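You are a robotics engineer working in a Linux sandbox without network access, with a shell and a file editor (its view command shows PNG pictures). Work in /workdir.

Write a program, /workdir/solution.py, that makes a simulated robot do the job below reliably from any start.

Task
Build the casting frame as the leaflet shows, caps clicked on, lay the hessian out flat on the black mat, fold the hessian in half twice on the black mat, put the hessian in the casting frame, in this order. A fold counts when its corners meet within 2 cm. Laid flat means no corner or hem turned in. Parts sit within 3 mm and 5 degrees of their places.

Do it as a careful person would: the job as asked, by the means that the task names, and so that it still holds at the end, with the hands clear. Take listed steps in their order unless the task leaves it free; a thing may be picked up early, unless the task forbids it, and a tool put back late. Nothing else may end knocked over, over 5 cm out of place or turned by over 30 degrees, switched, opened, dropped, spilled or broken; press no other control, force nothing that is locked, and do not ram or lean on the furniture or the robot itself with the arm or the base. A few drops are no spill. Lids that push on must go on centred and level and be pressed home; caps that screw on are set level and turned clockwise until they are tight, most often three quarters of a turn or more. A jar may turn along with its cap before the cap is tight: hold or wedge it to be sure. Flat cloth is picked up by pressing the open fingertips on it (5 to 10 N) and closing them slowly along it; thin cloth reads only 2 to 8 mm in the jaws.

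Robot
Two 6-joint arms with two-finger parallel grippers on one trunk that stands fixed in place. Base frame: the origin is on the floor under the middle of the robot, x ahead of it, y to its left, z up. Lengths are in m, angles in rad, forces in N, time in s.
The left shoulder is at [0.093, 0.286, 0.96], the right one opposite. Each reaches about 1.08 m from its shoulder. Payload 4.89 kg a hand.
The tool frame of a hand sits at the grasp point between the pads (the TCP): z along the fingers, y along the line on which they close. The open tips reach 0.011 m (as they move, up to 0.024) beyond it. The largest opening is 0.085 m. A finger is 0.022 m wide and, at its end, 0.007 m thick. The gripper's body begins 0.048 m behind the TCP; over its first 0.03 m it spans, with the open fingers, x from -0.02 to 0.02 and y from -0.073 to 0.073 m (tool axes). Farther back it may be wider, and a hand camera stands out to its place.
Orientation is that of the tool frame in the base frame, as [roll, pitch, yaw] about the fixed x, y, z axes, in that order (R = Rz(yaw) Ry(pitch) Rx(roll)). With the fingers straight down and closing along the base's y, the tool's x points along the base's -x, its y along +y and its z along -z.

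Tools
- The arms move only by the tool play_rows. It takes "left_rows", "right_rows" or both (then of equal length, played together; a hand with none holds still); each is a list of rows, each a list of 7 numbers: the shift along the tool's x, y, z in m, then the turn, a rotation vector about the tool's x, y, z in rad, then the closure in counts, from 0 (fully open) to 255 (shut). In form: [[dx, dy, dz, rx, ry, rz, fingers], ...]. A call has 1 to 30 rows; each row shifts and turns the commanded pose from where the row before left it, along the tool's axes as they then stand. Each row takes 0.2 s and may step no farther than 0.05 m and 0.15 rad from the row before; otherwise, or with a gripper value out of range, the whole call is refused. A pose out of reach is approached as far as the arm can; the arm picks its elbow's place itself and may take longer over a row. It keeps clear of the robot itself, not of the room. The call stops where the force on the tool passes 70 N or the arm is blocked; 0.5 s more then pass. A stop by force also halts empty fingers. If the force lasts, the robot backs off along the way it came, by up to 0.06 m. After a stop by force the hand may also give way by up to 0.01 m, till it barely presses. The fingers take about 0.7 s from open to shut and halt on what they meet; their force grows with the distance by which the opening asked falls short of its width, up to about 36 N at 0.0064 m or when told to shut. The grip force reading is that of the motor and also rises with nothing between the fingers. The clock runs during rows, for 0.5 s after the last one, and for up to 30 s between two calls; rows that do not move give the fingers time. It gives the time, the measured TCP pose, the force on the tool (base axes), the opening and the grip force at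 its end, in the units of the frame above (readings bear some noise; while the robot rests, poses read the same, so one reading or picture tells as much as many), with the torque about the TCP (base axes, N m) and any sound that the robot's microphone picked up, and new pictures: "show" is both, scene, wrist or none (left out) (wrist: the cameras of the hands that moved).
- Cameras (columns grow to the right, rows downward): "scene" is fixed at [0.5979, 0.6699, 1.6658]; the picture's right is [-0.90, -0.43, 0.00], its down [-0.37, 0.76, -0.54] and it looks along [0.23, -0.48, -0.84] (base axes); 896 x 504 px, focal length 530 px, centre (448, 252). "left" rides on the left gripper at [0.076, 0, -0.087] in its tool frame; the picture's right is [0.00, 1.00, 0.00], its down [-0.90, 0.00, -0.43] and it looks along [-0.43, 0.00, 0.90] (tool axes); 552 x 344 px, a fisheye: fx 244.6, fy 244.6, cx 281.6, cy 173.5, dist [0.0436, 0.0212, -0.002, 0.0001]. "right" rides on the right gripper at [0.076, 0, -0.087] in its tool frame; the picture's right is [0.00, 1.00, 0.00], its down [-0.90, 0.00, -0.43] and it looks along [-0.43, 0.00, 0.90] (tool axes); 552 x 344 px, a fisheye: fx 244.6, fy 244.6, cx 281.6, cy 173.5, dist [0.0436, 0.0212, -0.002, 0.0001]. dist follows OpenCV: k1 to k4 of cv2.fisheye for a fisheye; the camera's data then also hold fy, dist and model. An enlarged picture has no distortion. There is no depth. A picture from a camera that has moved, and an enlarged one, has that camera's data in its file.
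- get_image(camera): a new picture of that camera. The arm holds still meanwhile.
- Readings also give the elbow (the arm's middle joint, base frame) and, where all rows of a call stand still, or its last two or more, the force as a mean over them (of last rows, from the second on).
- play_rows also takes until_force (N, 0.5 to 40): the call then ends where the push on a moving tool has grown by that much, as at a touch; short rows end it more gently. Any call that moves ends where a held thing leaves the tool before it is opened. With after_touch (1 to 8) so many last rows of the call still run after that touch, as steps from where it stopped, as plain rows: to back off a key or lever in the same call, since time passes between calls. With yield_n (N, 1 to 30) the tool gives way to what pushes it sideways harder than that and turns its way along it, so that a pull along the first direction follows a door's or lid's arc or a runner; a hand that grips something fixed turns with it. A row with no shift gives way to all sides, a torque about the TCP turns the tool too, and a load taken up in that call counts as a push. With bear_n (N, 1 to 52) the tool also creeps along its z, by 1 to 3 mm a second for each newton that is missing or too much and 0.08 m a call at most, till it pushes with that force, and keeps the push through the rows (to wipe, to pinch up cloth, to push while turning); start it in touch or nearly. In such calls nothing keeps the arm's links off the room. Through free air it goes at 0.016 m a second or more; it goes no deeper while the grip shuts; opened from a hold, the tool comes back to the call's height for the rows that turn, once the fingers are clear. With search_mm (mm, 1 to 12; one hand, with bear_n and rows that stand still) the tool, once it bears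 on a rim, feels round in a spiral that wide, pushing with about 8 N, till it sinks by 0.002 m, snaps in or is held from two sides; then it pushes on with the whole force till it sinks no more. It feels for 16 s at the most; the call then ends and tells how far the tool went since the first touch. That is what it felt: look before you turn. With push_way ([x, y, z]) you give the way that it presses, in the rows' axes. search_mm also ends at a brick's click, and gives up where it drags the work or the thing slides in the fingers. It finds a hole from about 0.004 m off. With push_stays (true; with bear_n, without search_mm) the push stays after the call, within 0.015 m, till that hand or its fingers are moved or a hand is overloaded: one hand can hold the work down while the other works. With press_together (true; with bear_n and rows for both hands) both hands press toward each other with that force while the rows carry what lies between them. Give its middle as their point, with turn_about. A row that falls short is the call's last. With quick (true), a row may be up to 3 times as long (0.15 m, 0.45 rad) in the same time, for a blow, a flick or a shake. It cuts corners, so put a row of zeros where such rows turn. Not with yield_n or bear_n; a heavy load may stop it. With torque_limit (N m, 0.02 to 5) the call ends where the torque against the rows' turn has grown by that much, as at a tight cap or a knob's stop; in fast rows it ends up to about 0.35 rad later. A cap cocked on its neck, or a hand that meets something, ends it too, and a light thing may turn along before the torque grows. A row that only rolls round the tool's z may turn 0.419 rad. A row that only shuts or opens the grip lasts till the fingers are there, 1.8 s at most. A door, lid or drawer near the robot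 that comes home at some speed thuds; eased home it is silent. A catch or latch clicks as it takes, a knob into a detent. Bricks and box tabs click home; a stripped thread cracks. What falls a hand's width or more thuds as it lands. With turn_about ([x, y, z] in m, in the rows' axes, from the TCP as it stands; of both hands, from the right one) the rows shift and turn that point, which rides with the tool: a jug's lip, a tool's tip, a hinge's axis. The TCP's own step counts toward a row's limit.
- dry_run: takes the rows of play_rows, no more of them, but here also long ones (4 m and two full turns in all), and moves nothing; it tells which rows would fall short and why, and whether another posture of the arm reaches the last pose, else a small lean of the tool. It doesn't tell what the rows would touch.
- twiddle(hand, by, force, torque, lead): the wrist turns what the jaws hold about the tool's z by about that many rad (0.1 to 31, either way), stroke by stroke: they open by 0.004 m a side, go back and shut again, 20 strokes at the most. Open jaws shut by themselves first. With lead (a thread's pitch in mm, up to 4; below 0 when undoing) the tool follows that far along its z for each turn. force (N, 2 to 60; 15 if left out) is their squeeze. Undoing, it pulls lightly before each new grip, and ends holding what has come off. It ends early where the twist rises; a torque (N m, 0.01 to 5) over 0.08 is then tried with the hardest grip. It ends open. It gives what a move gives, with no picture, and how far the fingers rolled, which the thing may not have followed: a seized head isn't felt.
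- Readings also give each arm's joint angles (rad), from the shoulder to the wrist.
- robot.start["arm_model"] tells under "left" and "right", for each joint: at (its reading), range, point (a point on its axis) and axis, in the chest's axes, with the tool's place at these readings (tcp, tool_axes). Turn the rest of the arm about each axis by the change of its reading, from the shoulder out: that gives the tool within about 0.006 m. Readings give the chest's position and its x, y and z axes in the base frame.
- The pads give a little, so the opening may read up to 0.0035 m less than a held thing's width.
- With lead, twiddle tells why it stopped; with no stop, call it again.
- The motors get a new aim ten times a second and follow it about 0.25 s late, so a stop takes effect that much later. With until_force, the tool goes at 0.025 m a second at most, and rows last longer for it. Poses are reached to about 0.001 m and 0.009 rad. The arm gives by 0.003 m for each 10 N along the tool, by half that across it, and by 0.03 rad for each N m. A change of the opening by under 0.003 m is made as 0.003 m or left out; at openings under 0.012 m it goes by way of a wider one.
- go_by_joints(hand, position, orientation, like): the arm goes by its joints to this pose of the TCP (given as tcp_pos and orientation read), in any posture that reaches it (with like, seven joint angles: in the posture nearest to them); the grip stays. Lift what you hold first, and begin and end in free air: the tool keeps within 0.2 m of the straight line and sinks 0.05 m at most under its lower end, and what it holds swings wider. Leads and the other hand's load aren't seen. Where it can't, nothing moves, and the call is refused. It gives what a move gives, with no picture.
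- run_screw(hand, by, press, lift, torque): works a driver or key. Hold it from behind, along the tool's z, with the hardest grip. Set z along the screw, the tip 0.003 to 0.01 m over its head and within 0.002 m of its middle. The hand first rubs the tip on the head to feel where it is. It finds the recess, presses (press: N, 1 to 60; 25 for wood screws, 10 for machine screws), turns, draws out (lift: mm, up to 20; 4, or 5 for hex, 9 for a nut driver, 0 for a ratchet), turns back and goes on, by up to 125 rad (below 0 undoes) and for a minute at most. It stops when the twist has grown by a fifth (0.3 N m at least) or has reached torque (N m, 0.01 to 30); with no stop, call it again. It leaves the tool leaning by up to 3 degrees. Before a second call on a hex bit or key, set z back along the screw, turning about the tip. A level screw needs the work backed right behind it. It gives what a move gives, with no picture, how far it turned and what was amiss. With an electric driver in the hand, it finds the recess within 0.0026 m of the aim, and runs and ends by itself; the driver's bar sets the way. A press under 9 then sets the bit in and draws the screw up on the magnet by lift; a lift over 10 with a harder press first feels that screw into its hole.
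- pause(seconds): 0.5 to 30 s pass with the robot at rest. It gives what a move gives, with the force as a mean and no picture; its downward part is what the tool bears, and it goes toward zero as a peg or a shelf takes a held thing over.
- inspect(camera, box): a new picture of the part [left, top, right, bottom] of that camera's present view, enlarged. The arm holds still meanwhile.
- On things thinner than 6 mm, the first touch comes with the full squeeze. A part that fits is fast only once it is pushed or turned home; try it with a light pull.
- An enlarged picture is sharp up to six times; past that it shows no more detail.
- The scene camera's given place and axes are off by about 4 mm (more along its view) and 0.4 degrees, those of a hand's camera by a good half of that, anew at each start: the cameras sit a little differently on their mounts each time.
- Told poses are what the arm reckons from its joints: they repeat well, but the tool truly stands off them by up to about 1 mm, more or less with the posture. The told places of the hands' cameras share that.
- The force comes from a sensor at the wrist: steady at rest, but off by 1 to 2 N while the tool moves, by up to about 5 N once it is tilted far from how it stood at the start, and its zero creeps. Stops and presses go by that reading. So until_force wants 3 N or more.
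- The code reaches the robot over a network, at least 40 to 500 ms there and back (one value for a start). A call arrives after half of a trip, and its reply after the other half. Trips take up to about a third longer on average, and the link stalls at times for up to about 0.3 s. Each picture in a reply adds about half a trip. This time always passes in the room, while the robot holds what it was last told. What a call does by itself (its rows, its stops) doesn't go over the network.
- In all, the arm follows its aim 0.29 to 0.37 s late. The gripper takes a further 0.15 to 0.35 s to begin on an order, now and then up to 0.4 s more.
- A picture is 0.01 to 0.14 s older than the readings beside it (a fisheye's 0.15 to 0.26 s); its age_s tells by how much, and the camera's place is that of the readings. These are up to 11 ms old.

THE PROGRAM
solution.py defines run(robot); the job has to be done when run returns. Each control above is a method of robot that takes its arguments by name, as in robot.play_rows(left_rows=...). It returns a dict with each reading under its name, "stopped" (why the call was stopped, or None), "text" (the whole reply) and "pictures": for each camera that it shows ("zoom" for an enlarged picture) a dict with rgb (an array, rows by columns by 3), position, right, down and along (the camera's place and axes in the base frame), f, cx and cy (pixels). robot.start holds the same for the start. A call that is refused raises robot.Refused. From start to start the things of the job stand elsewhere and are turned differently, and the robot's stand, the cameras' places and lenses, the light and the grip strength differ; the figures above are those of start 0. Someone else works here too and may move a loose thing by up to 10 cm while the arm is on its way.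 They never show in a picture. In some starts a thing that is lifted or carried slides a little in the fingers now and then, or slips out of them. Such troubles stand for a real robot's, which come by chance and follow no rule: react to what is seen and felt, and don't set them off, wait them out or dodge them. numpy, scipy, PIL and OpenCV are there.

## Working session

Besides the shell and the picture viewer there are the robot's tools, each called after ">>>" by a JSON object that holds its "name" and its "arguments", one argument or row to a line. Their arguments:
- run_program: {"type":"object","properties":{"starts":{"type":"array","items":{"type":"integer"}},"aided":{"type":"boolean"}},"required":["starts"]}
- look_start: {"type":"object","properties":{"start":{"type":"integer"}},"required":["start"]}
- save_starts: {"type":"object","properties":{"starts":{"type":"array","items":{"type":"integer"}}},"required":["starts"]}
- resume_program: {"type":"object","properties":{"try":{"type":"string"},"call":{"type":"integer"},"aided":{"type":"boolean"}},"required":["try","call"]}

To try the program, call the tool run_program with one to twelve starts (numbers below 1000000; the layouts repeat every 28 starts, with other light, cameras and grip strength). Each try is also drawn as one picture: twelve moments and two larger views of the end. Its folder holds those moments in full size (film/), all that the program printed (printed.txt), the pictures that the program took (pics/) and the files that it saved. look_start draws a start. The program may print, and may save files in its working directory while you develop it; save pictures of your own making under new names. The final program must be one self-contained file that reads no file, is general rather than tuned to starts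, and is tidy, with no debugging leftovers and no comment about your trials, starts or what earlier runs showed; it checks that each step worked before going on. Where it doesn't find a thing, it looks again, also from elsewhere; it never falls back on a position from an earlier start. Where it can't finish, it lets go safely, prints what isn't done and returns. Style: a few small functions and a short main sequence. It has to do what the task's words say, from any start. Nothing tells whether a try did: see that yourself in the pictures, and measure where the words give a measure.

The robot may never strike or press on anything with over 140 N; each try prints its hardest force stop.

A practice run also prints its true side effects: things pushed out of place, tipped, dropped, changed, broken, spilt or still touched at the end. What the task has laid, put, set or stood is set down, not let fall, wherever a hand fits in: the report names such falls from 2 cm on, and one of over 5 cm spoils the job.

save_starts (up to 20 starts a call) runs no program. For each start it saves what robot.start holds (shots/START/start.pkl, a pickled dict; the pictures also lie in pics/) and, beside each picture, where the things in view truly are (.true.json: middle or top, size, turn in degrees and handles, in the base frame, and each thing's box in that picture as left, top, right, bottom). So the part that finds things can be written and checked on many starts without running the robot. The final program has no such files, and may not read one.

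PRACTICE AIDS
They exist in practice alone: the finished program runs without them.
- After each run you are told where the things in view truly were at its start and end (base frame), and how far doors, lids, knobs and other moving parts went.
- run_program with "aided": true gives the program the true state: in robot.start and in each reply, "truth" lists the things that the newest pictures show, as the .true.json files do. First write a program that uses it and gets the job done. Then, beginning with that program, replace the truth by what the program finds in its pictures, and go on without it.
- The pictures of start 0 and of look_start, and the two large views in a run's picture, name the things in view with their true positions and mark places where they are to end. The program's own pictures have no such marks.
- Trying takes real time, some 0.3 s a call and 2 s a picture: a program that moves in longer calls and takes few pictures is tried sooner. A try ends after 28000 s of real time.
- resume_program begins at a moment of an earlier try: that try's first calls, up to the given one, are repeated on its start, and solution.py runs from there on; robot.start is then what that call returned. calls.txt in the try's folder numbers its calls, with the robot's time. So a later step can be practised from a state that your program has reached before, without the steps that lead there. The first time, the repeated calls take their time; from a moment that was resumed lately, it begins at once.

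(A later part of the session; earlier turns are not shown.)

```bash
cd /workdir; cat src/e_cloth.py
```

```text
# ---------------------------------------------------------------- handling the hessian

MAT_LOOKOUTS = [pose((0.70, 0.0), 1.02), pose((0.66, 0.1), 1.1), pose((0.66, -0.1), 1.1), pose((0.84, 0.0), 1.1)]
Grip = namedtuple('Grip', 'inside outside tilt force draw')     # draw: a first stroke inward that stands a fold up
CORNER_GRIPS = [Grip(0.040, 0.004, 2, 8, 0), Grip(0.044, -0.006, 0, 8, 0)]
FOLD_GRIP = Grip(0.021, 0.014, 4, 5, 0.006)
RIGHTWARD = 0.035       # the hessian is laid this far right of the mat's middle, where both hands reach it upright


def park(hand):
    """Takes a hand up and out to its own side."""
    aside = pose((0.6, 0.36 * hand.side), 1.0, -30 * hand.side)
    if apart(hand.pose, aside) > 0.01:
        rise(hand, 0.88)
        hand.go(pose((hand.pose[0] * 0.8 + 0.12, 0.27 * hand.side), max(hand.pose[2], 0.95), hand.pose[3]), (aside, OPEN))


def find_mat(rig, table):
    def see(picture):
        return see_mat(picture, table + MAT[2]) or []
    park(rig.right)
    return search(rig.left, see, 'black mat', MAT_LOOKOUTS)


def survey(rig, mat, middle=None, height=0.3):
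    """The hessian's outline, seen from right above it."""
    def see(picture):
        outline = see_hessian(picture, (mat.edge - 0.08, mat.y - 0.23), (mat.near + 0.38, mat.y + 0.195), mat.z + 0.001)
        return [] if outline is None else outline
    middle = np.array((mat.near + MAT[0] / 2, mat.y)) if middle is None else middle
    rise(rig.left, mat.z + 0.13)
    park(rig.right)
    for _ in range(3):
        rig.left.go((camera_over(np.r_[middle, mat.z], mat.z + height, 0), OPEN), still=2)
        outline = see(rig.left.look(150, 150))
        if not len(outline):
            outline = search(rig.left, see, 'hessian', MAT_LOOKOUTS)
        before, middle = middle, (outline.min(0) + outline.max(0)) / 2
        if apart(before, middle) < 0.04:
            break
    note('survey', middle, [(t['own_corners'], t['lies_open'], t['top_z']) for t in truth('hessian')])
    return outline


def holds_cloth(*hands):
    return all(hand.width > 0.0008 for hand in hands)


def carry(rig, *legs, step=0.015, still=1):
    """Moves hands that hold the hessian; raises Slipped if one loses it."""
    rig.move(*legs, step=step, still=still)
    if not holds_cloth(*legs[0]):
        raise Slipped


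def touch(rig, spots, opening):
    """Sets the fingertips down on the cloth at {hand: pose}."""
    rig.move({hand: (shifted(at, (0, 0, 0.065)), opening) for hand, at in spots.items()},
             {hand: shifted(at, (0, 0, 0.014)) for hand, at in spots.items()}, still=1)
    for hand, at in spots.items():
        hand.feel(shifted(at, (0, 0, -0.016)))


def pinch(rig, hands, force, drift=(0, 0)):
    """Presses the open fingertips on the cloth and closes them along it; tells whether they hold it."""
    if not rig.move({hand: (shifted(hand.pose, drift), 0) for hand in hands}, jaw=0.003, still=2, bear_n=force):
        rig.move({hand: (None, 0) for hand in hands}, still=2)
    rig.move({hand: shifted(hand.pose, (0, 0, 0.004)) for hand in hands}, still=1)
    note('pinch', *hands)
    return holds_cloth(*hands)


def pinch_edge(hand, mat, point, inward, yaw, grip):
    """Pinches at an edge: one finger stands inside it and the other sweeps in toward it."""
    way, opening = heading(inward), grip.inside + grip.outside
    at = pose(point + way * (grip.inside - opening / 2), mat.z + 0.001, yaw, grip.tilt * way)
    touch(hand.rig, {hand: backed(at, TIP)}, opening)
    if grip.draw:
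        hand.go(shifted(hand.pose, grip.draw * way), step=0.002, still=1, bear_n=grip.force)
    return pinch(hand.rig, [hand], grip.force, way * opening / 2)


def let_go(rig, mat):
    """Lowers onto the mat whatever cloth the hands still hold, and opens them."""
    hands = [hand for hand in (rig.left, rig.right) if hand.opening < 0.003 and holds_cloth(hand)]
    for hand in (rig.left, rig.right):
        if hand not in hands:
            park(hand)
    if hands:
        def over_mat(x, z):
            return {hand: pose((mat.near + x, mat.y + 0.08 * hand.side * (len(hands) - 1)), mat.z + z, hand.pose[3])
                    for hand in hands}
        rig.move(over_mat(0.2, 0.3), over_mat(0.2, 0.2), over_mat(0.1, 0.06), over_mat(0.07, 0.035), step=0.02)
        rig.move({hand: (None, 0.04) for hand in hands}, still=2)


def corner_pairs(outline, mat):
    """Pairs of corners for the left and the right hand that may be the ends of one hem, the likeliest first."""
    def doubt(pair):
        return abs((pair[1][0] - pair[0][0]) % len(outline) / 1000 - HESSIAN.mean())
    corners = [(i, inward) for i, inward in sharp_corners(outline) if outline[i, 0] > mat.edge + 0.02]
    pairs = [[(outline[i], inward) for i, inward in pair] for pair in sorted(itertools.permutations(corners, 2), key=doubt)]
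    return [(left, right) for left, right in pairs if apart(left[0], right[0]) > 0.14 and left[0][1] > right[0][1] - 0.03]


def take_corner(hand, mat, corner, grip):
    """Pinches a corner; gives the yaw that later points it into the laid hessian, or None."""
    tip, inward = corner
    turn = nearest(-45 * hand.side - inward, 0, 360)
    yaw = nearest(inward - 90, -60 * hand.side - turn / 2)
    hand.go(pose(tip, mat.z + 0.16, yaw))
    if pinch_edge(hand, mat, tip, inward, yaw, grip):
        return yaw + turn
    hand.grip(0.03)
    return None


def spread(rig, mat, yaws):
    """Lifts the hessian by two corners, draws their hem taut and lays it down toward the robot."""
    def held(x, z, span):
        return {hand: pose((mat.near + x, mat.y - RIGHTWARD + hand.side * span / 2), mat.z + z, yaw)
                for hand, yaw in yaws.items()}
    high = held(0.155, 0.33, 0.18)
    carry(rig, {hand: np.r_[((2 * hand.pose + at) / 3)[:2], mat.z + 0.18, ((hand.pose + at) / 2)[3:]] for hand, at in high.items()},
          high, step=0.025)
    rig.move(held(0.155, 0.33, 0.27), step=0.003, until_force=4.5)
    span = apart(rig.left.pose, rig.right.pose) - 0.006
    note('taut', span, *yaws)
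    carry(rig, held(0.34, 0.29, span), step=0.02, still=4)
    carry(rig, *[held(x, z, span) for x, z in ((0.335, 0.26), (0.275, 0.238), (0.215, 0.208), (0.145, 0.163), (0.09, 0.113),
                                               (0.06, 0.068), (0.05, 0.033))], step=0.014)
    for hand in yaws:
        hand.feel(shifted(hand.pose, (0, 0, -0.02)))
    rig.move({hand: (shifted(hand.pose, -0.022 * heading(-45 * hand.side)), 0.044) for hand in yaws}, jaw=0.003, bear_n=5, still=1)
    rig.move(*[{hand: shifted(hand.pose, (*-out * heading(-45 * hand.side), up)) for hand in yaws}
               for out, up in ((0, 0.008), (0.035, 0.008), (0.035, 0.05))], step=0.012)


def tug(rig, mat, corners, shifts):
    """Presses on corners and draws them along the mat; shifts is {hand: (corner's index, shift)}."""
    inward = {hand: unit(corners.mean(0) - corners[i]) for hand, (i, _) in shifts.items()}
    spots = {hand: pose(corners[i] + 0.025 * inward[hand], mat.z + TIP, -90 * hand.side) for hand, (i, _) in shifts.items()}
    rig.move({hand: (shifted(at, (0, 0.03 * hand.side, 0.1)), 0) for hand, at in spots.items()},
             {hand: shifted(at, (0, 0, 0.006)) for hand, at in spots.items()}, still=1)
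    rig.move(dict.fromkeys(spots), still=6, bear_n=5)
    note('press', *spots)
    rig.move({hand: shifted(hand.pose, by) for hand, (_, by) in shifts.items()}, step=0.003, bear_n=5, still=2)
    note('drawn', *spots)
    rig.move({hand: shifted(hand.pose, (0, 0, 0.05)) for hand in spots})


def square_up(rig, mat, outline):
    """Draws the nearly flat hessian smooth toward the robot, then tugs it till its diagonals are alike."""
    corners = quadrangle(outline)
    tug(rig, mat, corners, {hand: (i, (min(mat.near + 0.008 - corners[i, 0], -0.004), 0.002 * hand.side))
                            for i, hand in enumerate((rig.left, rig.right))})
    for left in range(3, -1, -1):
        outline = survey(rig, mat)
        corners = quadrangle(outline)
        ways = [unit(corners[i] - corners[i - 2]) for i in (0, 3)]
        skew = np.ptp(outline @ ways[1]) - np.ptp(outline @ ways[0]) + 0.002
        note('skew', skew, diag_truth())
        if abs(skew) < 0.005 or not left or not is_oblong(outline, HESSIAN, 0.02, 0.02):
            return outline
        shift = (0.003 + abs(skew) / 2) * ways[int(skew < 0)]
        tug(rig, mat, corners, {rig.left: (0 if skew > 0 else 3, shift), rig.right: (2 if skew > 0 else 1, -shift)})


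def lay_out(rig, mat):
    """Lays the hessian out flat on the mat; gives its corners."""
    for attempt in range(12):
        outline = survey(rig, mat)
        if is_oblong(outline, HESSIAN, 0.03, 0.03):
            outline = square_up(rig, mat, outline)
            if is_oblong(outline, HESSIAN, 0.01, 0.01):
                return quadrangle(outline)
        pairs = corner_pairs(outline, mat)
        note('pairs', pairs)
        if not pairs:
            raise Stuck('no corners')
        park(rig.left)
        yaws = {}
        for hand, corner, first in ((rig.right, pairs[0][1], 0), (rig.left, pairs[0][0], 1)):
            for tried in range(3):
                yaws[hand] = take_corner(hand, mat, corner, CORNER_GRIPS[(first + tried) % 2])
                if yaws[hand] is not None:
                    break
            else:
                raise Stuck('missed')
        spread(rig, mat, yaws)
    raise Stuck('the hessian would not lie flat')


def fold_lengthwise(rig, mat, corners):
    """Lifts the hessian by its middle line and lays it down doubled, its near end a little over the table's edge."""
    near, far = corners[:2].mean(0), corners[2:].mean(0)
    yaw, hands = bearing(far - near), (rig.left, rig.right)
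    spots = {hand: pose(end + 0.028 * hand.side * heading(yaw), mat.z + TIP, yaw) for hand, end in zip(hands, (near, far))}
    rig.left.go(shifted(spots[rig.left], (-0.03, 0.06, 0.12)))
    rig.right.go(shifted(spots[rig.right], (-0.03, -0.12, 0.12)))
    for _ in range(3):
        touch(rig, spots, 0.05)
        pinch(rig, list(spots), 8)
        spots = {hand: at for hand, at in spots.items() if not holds_cloth(hand)}
        if not spots:
            break
    else:
        raise Slipped
    span, y = apart(rig.left.pose, rig.right.pose), mat.y - 0.08
    def held(x, dy, z, lean=0):
        return {hand: pose((x + span * (hand is rig.right), y + dy), mat.z + z, 0, (0, lean)) for hand in hands}
    x, x_edge = mat.near + 0.04, mat.edge + 0.001
    carry(rig, {hand: shifted(hand.pose, (0, 0, 0.12)) for hand in hands}, held(x, 0.14, 0.153), still=2)
    carry(rig, held(x, 0.13, 0.133), held(x, 0.08, 0.093, 10), held(x, 0.03, 0.055, 25), held(x, 0.01, 0.033, 35), held(x, 0, 0.031, 35))
    carry(rig, held(x_edge, 0, 0.031, 35), step=0.012)
    rig.move({hand: (None, 0.025) for hand in hands}, still=2)
    rig.move(held(x_edge, -0.03, 0.058, 35), held(x_edge, -0.03, 0.12))
    size = extent(corners) * (1, 0.5)
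    outline = survey(rig, mat, np.array((mat.edge + 0.11, y + 0.08)), 0.26)
    if not is_oblong(outline, size, 0.012, 0.03):
        raise Slipped
    return quadrangle(outline)


def in_a_row(hands, middle, z, span, lean):
    """Poses with the fingertips of one or both hands on a line across, leaning away from the robot; two wrists are splayed."""
    poses = {}
    for hand in hands:
        yaw, out = -90 * hand.side, hand.side * (len(hands) - 1)
        tool = Rotation.from_euler('xy', (-12 * out, -lean), degrees=True).as_matrix() @ axes(pose((0, 0), 0, yaw))
        poses[hand] = pose_with((middle[0], middle[1] + out * span / 2, z) - TIP * tool[:, 2], tool, yaw)
    return poses


def take_by_faces(rig, mat, hands, y, span=0):
    """Closes the jaws on cloth that overhangs the table's edge, one finger under and one over it; gives where."""
    place = np.array((mat.edge - 0.008, y))
    around = in_a_row(hands, place + (0.013, 0), mat.z - 0.003, span, 68)
    rig.move({hand: (at, 0.06) for hand, at in in_a_row(hands, place - (0.06, 0), mat.z + 0.13, span + 0.1, 40).items()},
             {hand: backed(at, 0.055) for hand, at in around.items()}, still=1)
    rig.move(around, step=0.015, still=1)
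    rig.move({hand: (at, 0.002) for hand, at in in_a_row(hands, place, mat.z + 0.001, span, 68).items()},
             dict.fromkeys(hands, (None, 0)), jaw=0.006, still=2)
    note('faces', *hands)
    return place


def fold_across(rig, mat, corners, length):
    """Takes the strip's overhanging end and lays it over onto the far end; gives the packet's corners."""
    far, span, hands = corners[2:].mean(0), extent(corners)[1] - 0.036, (rig.left, rig.right)
    start = take_by_faces(rig, mat, hands, corners[:2, 1].mean(), span)
    end = far - (start[0] - far[0] + length + 0.024, -0.004)
    carry(rig, *[in_a_row(hands, start + part * (end - start), mat.z + z, span, lean) for part, z, lean in
                 ((0.07, 0.031, 62), (0.25, 0.066, 45), (0.5, 0.086, 20), (0.75, 0.071, -5), (0.92, 0.046, -15), (1, 0.025, -18))],
          step=0.012)
    rig.move({hand: (shifted(hand.pose, (0.008, 0)), 0.016) for hand in hands}, still=2)
    rig.move({hand: shifted(hand.pose, (0.03, 0, -0.008)) for hand in hands}, step=0.006, still=1)
    rig.move(in_a_row(hands, far, mat.z + 0.1, span + 0.06, 0))
    for _ in range(3):
        outline = survey(rig, mat, far - (0.065, 0), 0.19)
        packet = quadrangle(outline)
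        excess = packet[3, 0] - far[0]
        note('excess', excess); gp('fold2')
        if not is_oblong(outline, extent(corners) * (0.5, 1) + (0, 0.003), 0.012, 0.015):
            break
        if excess < 0.011:
            return packet
        touch(rig, {rig.left: pose(packet[2:].mean(0) - (0.045, 0), mat.z + 0.02)}, 0.07)
        rig.left.go(shifted(rig.left.pose, (0.005 - excess, 0)), step=0.003, still=1, bear_n=4)
    raise Slipped


def slide_to_edge(rig, mat, corners):
    """Draws the packet by its last fold round a quarter turn, till its hems overhang the table's edge; gives its corners."""
    hand, fold, inward = rig.left, corners[:2].mean(0), bearing(corners[0] - corners[1]) - 90
    hand.go(pose(fold, mat.z + 0.14, inward - 90))
    if not pinch_edge(hand, mat, fold, inward, inward - 90, FOLD_GRIP):
        raise Slipped
    G(rig, 'pinched')
    start, radius = hand.pose, hand.pose[0] - mat.edge - 0.033
    carry(rig, *[{hand: pose(start[:2] + radius * (heading(90 + turn) - (0, 1)), start[2], turn - 90)} for turn in range(10, 91, 10)],
          step=0.012)
    G(rig, 'dragged')
    hand.go((shifted(hand.pose, (0, -0.006)), 0.02), still=2)
    hand.go(shifted(hand.pose, (0, -0.004, 0.05)), step=0.015)
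    outline = survey(rig, mat, hand.pose[:2] + (0, 0.05), 0.19)
    gp('released')
    if not is_oblong(outline, extent(corners), 0.012, 0.015):
        note('NOT OBLONG')
    return quadrangle(outline)


def put_in_frame(rig, mat, corners, frame, way):
    """Takes the packet by its overhanging hems and lays it in the frame, turned over."""
    hand = rig.left
    start = take_by_faces(rig, mat, [hand], corners[:2, 1].mean() + 0.006)
    G(rig, 'gripped')
    carry(rig, *[in_a_row([hand], start + (x, 0), mat.z + z, 0, lean)
                 for x, z, lean in ((0.008, 0.035, 55), (0.043, 0.095, 25), (0.078, 0.15, 0), (0.09, 0.21, 0))])
    def held(x, height, lean=0):
        return in_a_row([hand], on_frame(frame, way * x, 0.006, 0), frame.table + INLAY_TOP + height, 0, -way * lean)
    carry(rig, held(-0.07, 0.195), step=0.02, still=4)
    G(rig, 'hang')
    carry(rig, *[held(*at) for at in ((-0.07, 0.115), (-0.05, 0.1), (-0.02, 0.086), (0.01, 0.064, 8), (0.032, 0.038, 16), (0.045, 0.014, 20))],
          step=0.012)
    G(rig, 'down')
    hand.go((shifted(hand.pose, (way * 0.006, 0)), 0.018), still=2)
    hand.go(shifted(hand.pose, (way * 0.012, 0, 0.02)), shifted(hand.pose, (way * 0.02, 0, 0.1)), step=0.012)
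    hand.go((camera_over(np.r_[frame.centre, mat.z], mat.z + 0.2, 0), OPEN), still=2)
    outline = see_hessian(hand.look(130, 130), frame.centre - INLAY, frame.centre + INLAY, frame.table + INLAY_TOP + 0.005)
    if outline is None or not is_oblong(outline, extent(corners), 0.012, 0.015):
        raise Slipped
```

```bash
cd /workdir; cat src/b_see.py src/c_frame.py
```

```text
# ---------------------------------------------------------------- finding the frame's parts

Fence = namedtuple('Fence', 'name length hole tongue redness contrast')     # hole: from the middle; tongue: below the top
LONG = Fence('long fence', 0.248, 0.108, 0.018, (0.2, 0.85), 0.2)
SHORT = Fence('short fence', 0.218, 0.093, 0.0, (-0.35, 0.22), 0.4)
THICK, TALL, TONGUE = 0.018, 0.036, 0.026           # a fence's section, and the length of a tongue
CAP = 0.018                                         # a cap's width and height
INLAY = np.array([0.097, 0.082])                    # half the size of the blue inlay
INLAY_TOP, BASE_TOP, PIN_TOP = 0.019, 0.018, 0.066  # above the table
Frame = namedtuple('Frame', 'centre yaw table')


def inlay_outline(picture, z):
    """The outline of the blue patch that has the inlay's size, or None."""
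    rgb = cv2.GaussianBlur(picture['rgb'].astype(np.float32), (0, 0), 0.9)
    for outline in blobs(rgb[..., 2] > rgb[..., 0], 3000) + blobs(shades(picture)[..., 1] > 0.12, 3000):
        size = sorted(cv2.minAreaRect(np.float32(on_plane(picture, outline, z)[:, :2]))[1], reverse=True)
        if np.abs(size / (2 * INLAY) - 1).max() < 0.2:
            return outline[::max(1, len(outline) // 200)]
    return None


def inlay_guess(picture, outline, z):
    centre, size, yaw = cv2.minAreaRect(np.float32(on_plane(picture, outline, z)[:, :2]))
    return np.array([*centre, z, nearest(yaw + 90 * (size[1] > size[0]), 0)])


def fit_inlay(views, guess):
    """From (picture, outline) pairs: the inlay's x, y, z and yaw, the error of the camera's mount, the misfit."""
    def misfit(p):
        local = [(on_plane(remounted(picture, p[4:]), outline, p[2]) - p[:3]) @ spin(p[3]) for picture, outline in views]
        return 1000 * np.r_[(np.abs(np.vstack(local)[:, :2]) - INLAY).max(1), p[4:7], 0.6 * p[7:]]
    best = least_squares(misfit, np.r_[guess, np.zeros(6)], loss='soft_l1', x_scale=np.r_[[1e-3] * 3, 0.1, [1e-3] * 6])
    return best.x[:4], best.x[4:], np.percentile(np.abs(best.fun), 80) / 1000


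def fence_edges(kind, gap):
    """For each edge of a fence's top, points just inside and just outside it; the origin is the top's middle."""
    run, edges = np.linspace(-1, 1, 24), []
    for sign in (1, -1):
        ring = np.array([*heading(172 * run), 0 * run]).T
        edges += [[np.c_[run * (kind.length / 2 - TONGUE), 0 * run + sign * (THICK / 2 + d), 0 * run] for d in (-gap, gap)],
                  [np.c_[0 * run + sign * (kind.length / 2 + d), run * 0.006, 0 * run - kind.tongue] for d in (-gap, gap)],
                  [ring * (0.0037 - d) + (sign * kind.hole, 0, -kind.tongue) for d in (-gap, gap)]]
    return np.array(edges)


def edge_steps(picture, image, kind, origins, turns, gap):
    """For fences at several places: the image's mean step from outside to inside across each edge."""
    edges = fence_edges(kind, gap)
    points = origins[:, None] + edges.reshape(-1, 3) @ turns.swapaxes(1, 2)
    values = sample(picture, image, points).reshape(len(points), *edges.shape)
    return np.nan_to_num(values[:, :, 0] - values[:, :, 1]).mean(2)


def fit_fence(picture, kind, middle, turn, spread):
    """Lays a fence on the picture's edges, starting from its top's middle and its axes.

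    Gives the shift (m) and the turn (degrees) in those axes, which spread limits, and the steps in
    colour across the two sides, the two ends and the two holes.
    """
    def placed(moves):
        return middle + moves[:, :3] @ turn.T, turn @ Rotation.from_rotvec(moves[:, 3:], degrees=True).as_matrix()
    image, random = shades(picture), np.random.default_rng(0)
    pixel = np.linalg.norm(middle - picture['position']) / picture['f']
    trials = random.uniform(-1, 1, (3000, 6)) * spread
    for gap in np.geomspace(0.0025, max(0.0004, 0.8 * pixel), 9):
        steps = np.linalg.norm(edge_steps(picture, image, kind, *placed(trials), gap), axis=-1)
        elite = trials[np.argsort(-np.sqrt(steps) @ np.tile([2, 1, 1], 2))[:40]]
        trials = elite[random.integers(20, size=500)] + 0.6 * np.subtract(*elite[random.integers(40, size=(2, 500))])
    best = np.median(elite, 0)
    return best, edge_steps(picture, image, kind, *placed(best[None]), 0.002)[0].reshape(2, 3, 3).swapaxes(0, 1)


def fit_standing(picture, kind, middle, yaw):
    """x, y and yaw of a level fence whose top's middle is near a point, and the steps across its edges."""
    move, steps = fit_fence(picture, kind, middle, spin(yaw), (0.022, 0.006, 0, 0, 0, 3))
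    return np.array([*(middle + spin(yaw) @ move[:3])[:2], yaw + move[5]]), steps


def strip_kernel(length, yaw, cell):
    """Rewards a strip as wide as a fence and marks down what goes on beyond its ends."""
    along, across, _ = np.abs(plane_grid((0, 0), 0.15, 0, cell) @ spin(yaw)).transpose(2, 0, 1)
    inside = (across < 0.007) & (along < length / 2)
    beyond = (across < 0.007) & (np.abs(along - length / 2 - 0.016) < 0.009)
    return np.float32(inside / inside.sum() - 0.25 * beyond / beyond.sum())


def see_fences(picture, kind, table):
    """x, y and yaw of the fences of a kind that stand on the table."""
    cell, top = 0.002, table + TALL
    grid = plane_grid(on_plane(picture, (276, 250), top), 0.42, top, cell)
    redness, blueness, light = cv2.split(np.nan_to_num(sample(picture, shades(picture), grid)))
    ridge = cv2.morphologyEx(light, cv2.MORPH_TOPHAT, disc(15)) > kind.contrast
    mask = np.float32(ridge & (redness > kind.redness[0]) & (redness < kind.redness[1]) & (blueness < 0.2))
    yaws = np.arange(-150, 30, 2.0)
    scores = np.array([cv2.filter2D(mask, -1, strip_kernel(kind.length, yaw, cell)) for yaw in yaws])
    found = []
    while scores.max() > 0.55:
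        turn, row, column = np.unravel_index(scores.argmax(), scores.shape)
        along, across, _ = np.abs((grid - grid[row, column]) @ spin(yaws[turn])).transpose(2, 0, 1)
        scores[:, (along < 0.15) & (across < 0.017)] = 0
        fence, steps = fit_standing(picture, kind, grid[row, column], yaws[turn])
        sides, ends, holes = steps[..., 2]
        if min(sides.min(), ends.max(), holes.max()) > 0.22:
            found.append(fence)
    return found


def see_caps(picture, z):
    """The middles of the red caps, taken to lie at a height."""
    redness = shades(picture)[..., 0]
    found = []
    for outline in blobs(cv2.morphologyEx(np.uint8(redness > 0.72), cv2.MORPH_OPEN, disc(3)), 25):
        pixel, size, _ = cv2.minAreaRect(outline)
        middle = on_plane(picture, pixel, z)
        size = np.array(size) / picture['f'] * ((middle - picture['position']) @ picture['along'])
        if 0.8 * CAP < size.min() and size.max() < 1.9 * CAP and 1 < outline.min() and outline.max() < len(redness) - 2:
            found.append(middle)
    return found


# ---------------------------------------------------------------- building the frame

LOOKOUTS = [pose((0.84, 0.22), 1.12, 0, (8, 0)), pose((0.70, 0.38), 1.10), pose((0.74, 0.0), 1.10),
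            pose((0.78, 0.50), 1.08, -90), pose((0.80, 0.15), 1.05, -130)]
TRAVEL = 0.13           # height of the TCP over the table on the way
TRIES = 5


def rise(hand, z):
    if hand.pose[2] < z:
        hand.go(shifted(hand.pose, (0, 0, z - hand.pose[2])))


def search(hand, see, what, lookouts=LOOKOUTS):
    """Looks from one place after another till see(picture) gives something."""
    for lookout in lookouts:
        hand.go((lookout, OPEN), still=1)
        found = see(hand.look(172, 172))
        if len(found):
            return found
    raise Stuck(f'no {what} is to be seen')


def camera_over(point, z, yaw, tilt=0):
    """The pose from which the upper middle of the hand's picture falls on a point."""
    at = pose(point, z, yaw, -tilt * heading(yaw))
    camera, gaze = at[:3] + axes(at) @ CAMERA, axes(at) @ (-0.26, 0, 0.97)
    return shifted(at, (point[:3] - camera - gaze * (point[2] - camera[2]) / gaze[2])[:2])


def find_frame(hand, z=0.76):
    """Measures the base from several sides; the same pictures tell how the camera sits on the hand."""
    def see(picture):
        outline = inlay_outline(picture, z)
        return [] if outline is None else inlay_guess(picture, outline, z)
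    for _ in range(TRIES):
        guess, views = search(hand, see, 'base', LOOKOUTS[1:]), []
        for yaw, height, tilt in ((60, 0.19, 12), (0, 0.17, 0), (-40, 0.24, -10), (-90, 0.19, 8), (-150, 0.17, 0)):
            hand.go(camera_over(guess, z + height, yaw, tilt), still=2)
            picture = hand.look(130, 130)
            views += [(picture, outline) for outline in [inlay_outline(picture, z)] if outline is not None]
        if len(views) >= 4:
            inlay, error, misfit = fit_inlay(views, guess)
            note('frame', inlay, error * 1000, misfit)
            if misfit < 0.0012:
                hand.mount_error += error
                return Frame(inlay[:2], inlay[3], inlay[2] - INLAY_TOP)
    raise Stuck('the base could not be measured')


def on_frame(frame, x, y, height):
    return np.r_[frame.centre, frame.table] + spin(frame.yaw) @ (x, y, height)


def over_base(frame, point):
    return np.all(np.abs((np.r_[point[:2] - frame.centre, 0] @ spin(frame.yaw))[:2]) < INLAY + 0.03)


def fence_grip(hand, fence, offset, table):
    """The pose and opening for taking a fence beside its middle, tipped over it as far as the reach needs."""
    top = fence[:2] - offset * heading(fence[2])
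    outward = heading(fence[2] + 90) * np.sign(heading(fence[2] + 90) @ (top - hand.root[:2]))
    for tilt in range(56):
        cos, sin = heading(tilt)
        depth = 0.022 * cos ** 2
        excess = (depth + THICK / 2 * sin) * sin / cos
        at = pose(top, table + TALL, fence[2], tilt * outward)
        at = backed(shifted(at, -excess / 2 * np.r_[cos * outward, sin]), TIP - depth)
        if hand.slack(at) > 0.009:
            return at, THICK * cos + excess + 0.008
    return None, None


def take_fence(hand, kind, frame):
    """Takes the nearest loose fence of a kind; gives how far from its middle, or None if that failed."""
    def loose(picture):
        return [f for f in see_fences(picture, kind, frame.table) if not over_base(frame, f)]
    fence = min(search(hand, loose, kind.name), key=lambda f: f[0])
    for _ in range(TRIES):
        for offset in (kind.hole - CAMERA[0], 0.06):
            at, opening = fence_grip(hand, fence, offset, frame.table)
            if at is not None and np.hypot(*at[4:]) < 30:
                break
        if at is None:
            raise Stuck(f'a {kind.name} is out of reach')
        hover = backed(at, 0.075)
        hand.go((shifted(hover, (0, 0, max(0, frame.table + TRAVEL - hover[2]))), OPEN), hover, still=2)
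        seen = loose(hand.look())
        if not seen:
            return None
        before, fence = fence, min(seen, key=lambda f: apart(f, fence))
        note('fence', fence, at, opening)
        if apart(fence, before) < 0.008:
            break
    at, opening = fence_grip(hand, fence, offset, frame.table)
    hand.go((backed(at, 0.06), opening), backed(at, 0.032), still=1)
    if not hand.feel(at, 6):
        hand.grip(0, jaw=0.004)
        note('gripped', hand)
        if abs(hand.width - THICK) < 0.004:
            return offset
        hand.grip(opening, jaw=0.004)
    hand.go(hover)
    return None


def fence_in_hand(hand, kind, offset):
    """How far the held fence's middle lies from the TCP along the fence; None if it is not there."""
    if abs(hand.width - THICK) > 0.004:
        return None
    at, turn = hand.pose, axes(hand.pose) @ np.diag([-1.0, 1, -1])
    move, steps = fit_fence(hand.look(100, 100), kind, at[:3] + turn @ (offset, 0, -0.003), turn, (0.02, 0.0015, 0.01, 0, 0, 0))
    note('in hand', move[:3] * 1000, np.linalg.norm(steps, axis=-1).ravel(), [(t['centre'], t['tilt']) for t in truth(kind.name)])
    return offset + move[0]


def jiggle(hand, about, radius, force):
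    """Circles round a place while bearing down lightly."""
    circle = [pose(about[:2] + radius * heading(angle), hand.pose[2], about[3]) for angle in range(0, 721, 45)]
    hand.go(*circle, pose(about, hand.pose[2], about[3]), still=1, bear_n=force)


def lower_on_pins(hand, home, slack):
    """Lowers the held part, jiggling it where it catches; tells whether it got near home."""
    for radius in (0.002, 0.002, 0.003, 0.004, None):
        hand.feel(shifted(home, (0, 0, -0.012)), 12)
        note('down', hand, home, [(t['centre'], t['tilt']) for t in truth('short fence')])
        if hand.pose[2] < home[2] + slack:
            return True
        if radius:
            jiggle(hand, home, radius, 6)
            note('jiggled', hand)
    return False


def seat_fence(hand, kind, offset, place, yaw, frame):
    """Lowers the held fence onto its two pins, its top's middle to a place; tells whether it went home."""
    hand.go(pose(place[:2] - offset * heading(yaw), frame.table + TRAVEL, yaw), still=2, step=0.03)
    offset = fence_in_hand(hand, kind, offset)
    if offset is None:
        return False
    home = pose(place[:2] - offset * heading(yaw), place[2] + 0.002, yaw)
    hand.settle(shifted(home, (0, 0, 0.044 + kind.tongue)))
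    note('above', hand, home)
    return lower_on_pins(hand, home, 0.004)


def set_down(hand, at, table):
    """Stands the held part on the table and lets go."""
    rise(hand, table + 0.075)
    hand.go(shifted(at, (0, 0, hand.pose[2] - at[2])), shifted(at, (0, 0, 0.03)), step=0.03)
    hand.feel(shifted(at, (0, 0, -0.015)), 10)
    note('set down', hand)
    hand.grip(0.04, jaw=0.004)
    rise(hand, table + TRAVEL)


def fit_a_fence(hand, kind, place, yaw, frame):
    for _ in range(TRIES):
        offset = take_fence(hand, kind, frame)
        if offset is None:
            continue
        if np.hypot(*hand.pose[4:]) < 28:
            rise(hand, frame.table + TRAVEL)
            if seat_fence(hand, kind, offset, place, yaw, frame):
                hand.grip(0.032, jaw=0.005)
                rise(hand, frame.table + TRAVEL)
                return
            raise Stuck('not seated')
        across = nearest(frame.yaw + 90, -60)
        set_down(hand, pose(on_frame(frame, 0.168, 0, 0)[:2] - offset * heading(across), frame.table + TALL, across), frame.table)
    raise Stuck(f'a {kind.name} would not go on its pins')


def build_frame(hand, frame):
    for side in (-1, 1):
        fit_a_fence(hand, LONG, on_frame(frame, 0, side * (SHORT.hole + 0.0004), BASE_TOP + TALL), frame.yaw, frame)
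    for side in (-1, 1):
        fit_a_fence(hand, SHORT, on_frame(frame, side * (LONG.hole + 0.0007), 0, BASE_TOP + TALL), nearest(frame.yaw + 90, -60), frame)
    for x, y in itertools.product((-1, 1), repeat=2):
        fit_a_cap(hand, on_frame(frame, x * LONG.hole, y * SHORT.hole, PIN_TOP), frame)


def cap_yaw(cap, others, frame):
    """The yaw at which the fingers, coming down beside a cap, stay clearest of the other caps and the base."""
    def room(yaw):
        fingers = [cap[:2] + side * out * heading(yaw + 90) + along * heading(yaw)
                   for side in (-1, 1) for out in (0.016, 0.028) for along in (-0.011, 0, 0.011)]
        to_base = (np.abs((fingers - frame.centre) @ spin(frame.yaw)[:2, :2]) - INLAY - 0.033).max(1).min()
        return min([0.012, to_base] + [apart(fingers, other).min() - CAP / 2 for other in others])
    return max(range(-135, 45, 15), key=lambda yaw: room(yaw) - 1e-5 * abs(yaw + 90))


def take_cap(hand, frame):
    """Takes a loose cap; tells whether it is in the jaws."""
    def loose(picture):
        return [cap for cap in see_caps(picture, frame.table + CAP / 2)
                if not over_base(frame, cap) and apart(cap, hand.root) < 1.05]
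    caps = search(hand, loose, 'loose cap', LOOKOUTS[1:] + LOOKOUTS[:1])
    cap = min(caps, key=lambda c: c[0])
    for _ in range(TRIES):
        yaw = cap_yaw(cap, [other for other in caps if apart(other, cap) > 0.01], frame)
        hand.go((pose(cap[:2] + 0.05 * heading(yaw), frame.table + 0.11, yaw), OPEN), still=2)
        caps = loose(hand.look(130, 130))
        if not caps:
            return False
        before, cap = cap, min(caps, key=lambda c: apart(c, cap))
        note('cap', cap, yaw)
        if apart(cap, before) < 0.008:
            break
    at = pose(cap, frame.table + 0.004 + TIP, yaw)
    hand.go((shifted(at, (0, 0, 0.07)), CAP + 0.012))
    hand.settle(shifted(at, (0, 0, 0.022)))
    if not hand.feel(at, 6):
        hand.grip(0, jaw=0.005)
        note('gripped', hand)
        if abs(hand.width - CAP) < 0.004:
            return True
        hand.grip(CAP + 0.012, jaw=0.005)
    rise(hand, frame.table + TRAVEL)
    return False


def fit_a_cap(hand, pin, frame):
    for _ in range(TRIES):
        if not take_cap(hand, frame):
            continue
        rise(hand, frame.table + 0.11)
        home = pose(pin, frame.table + BASE_TOP + TALL + 0.004 + TIP, hand.pose[3])
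        hand.go(shifted(home, (0, 0, 0.03)), step=0.03)
        hand.settle(shifted(home, (0, 0, 0.018)))
        hand.look(70, 190)
        hand.feel(shifted(home, (0, 0, -0.01)), 4)
        note('touch', hand, home)
        hand.feel(shifted(home, (0, 0, -0.015)), 35)
        note('press', hand, home)
        hand.grip(0.03, jaw=0.005)
        hand.look(70, 190)
        rise(hand, frame.table + 0.11)
        return
```

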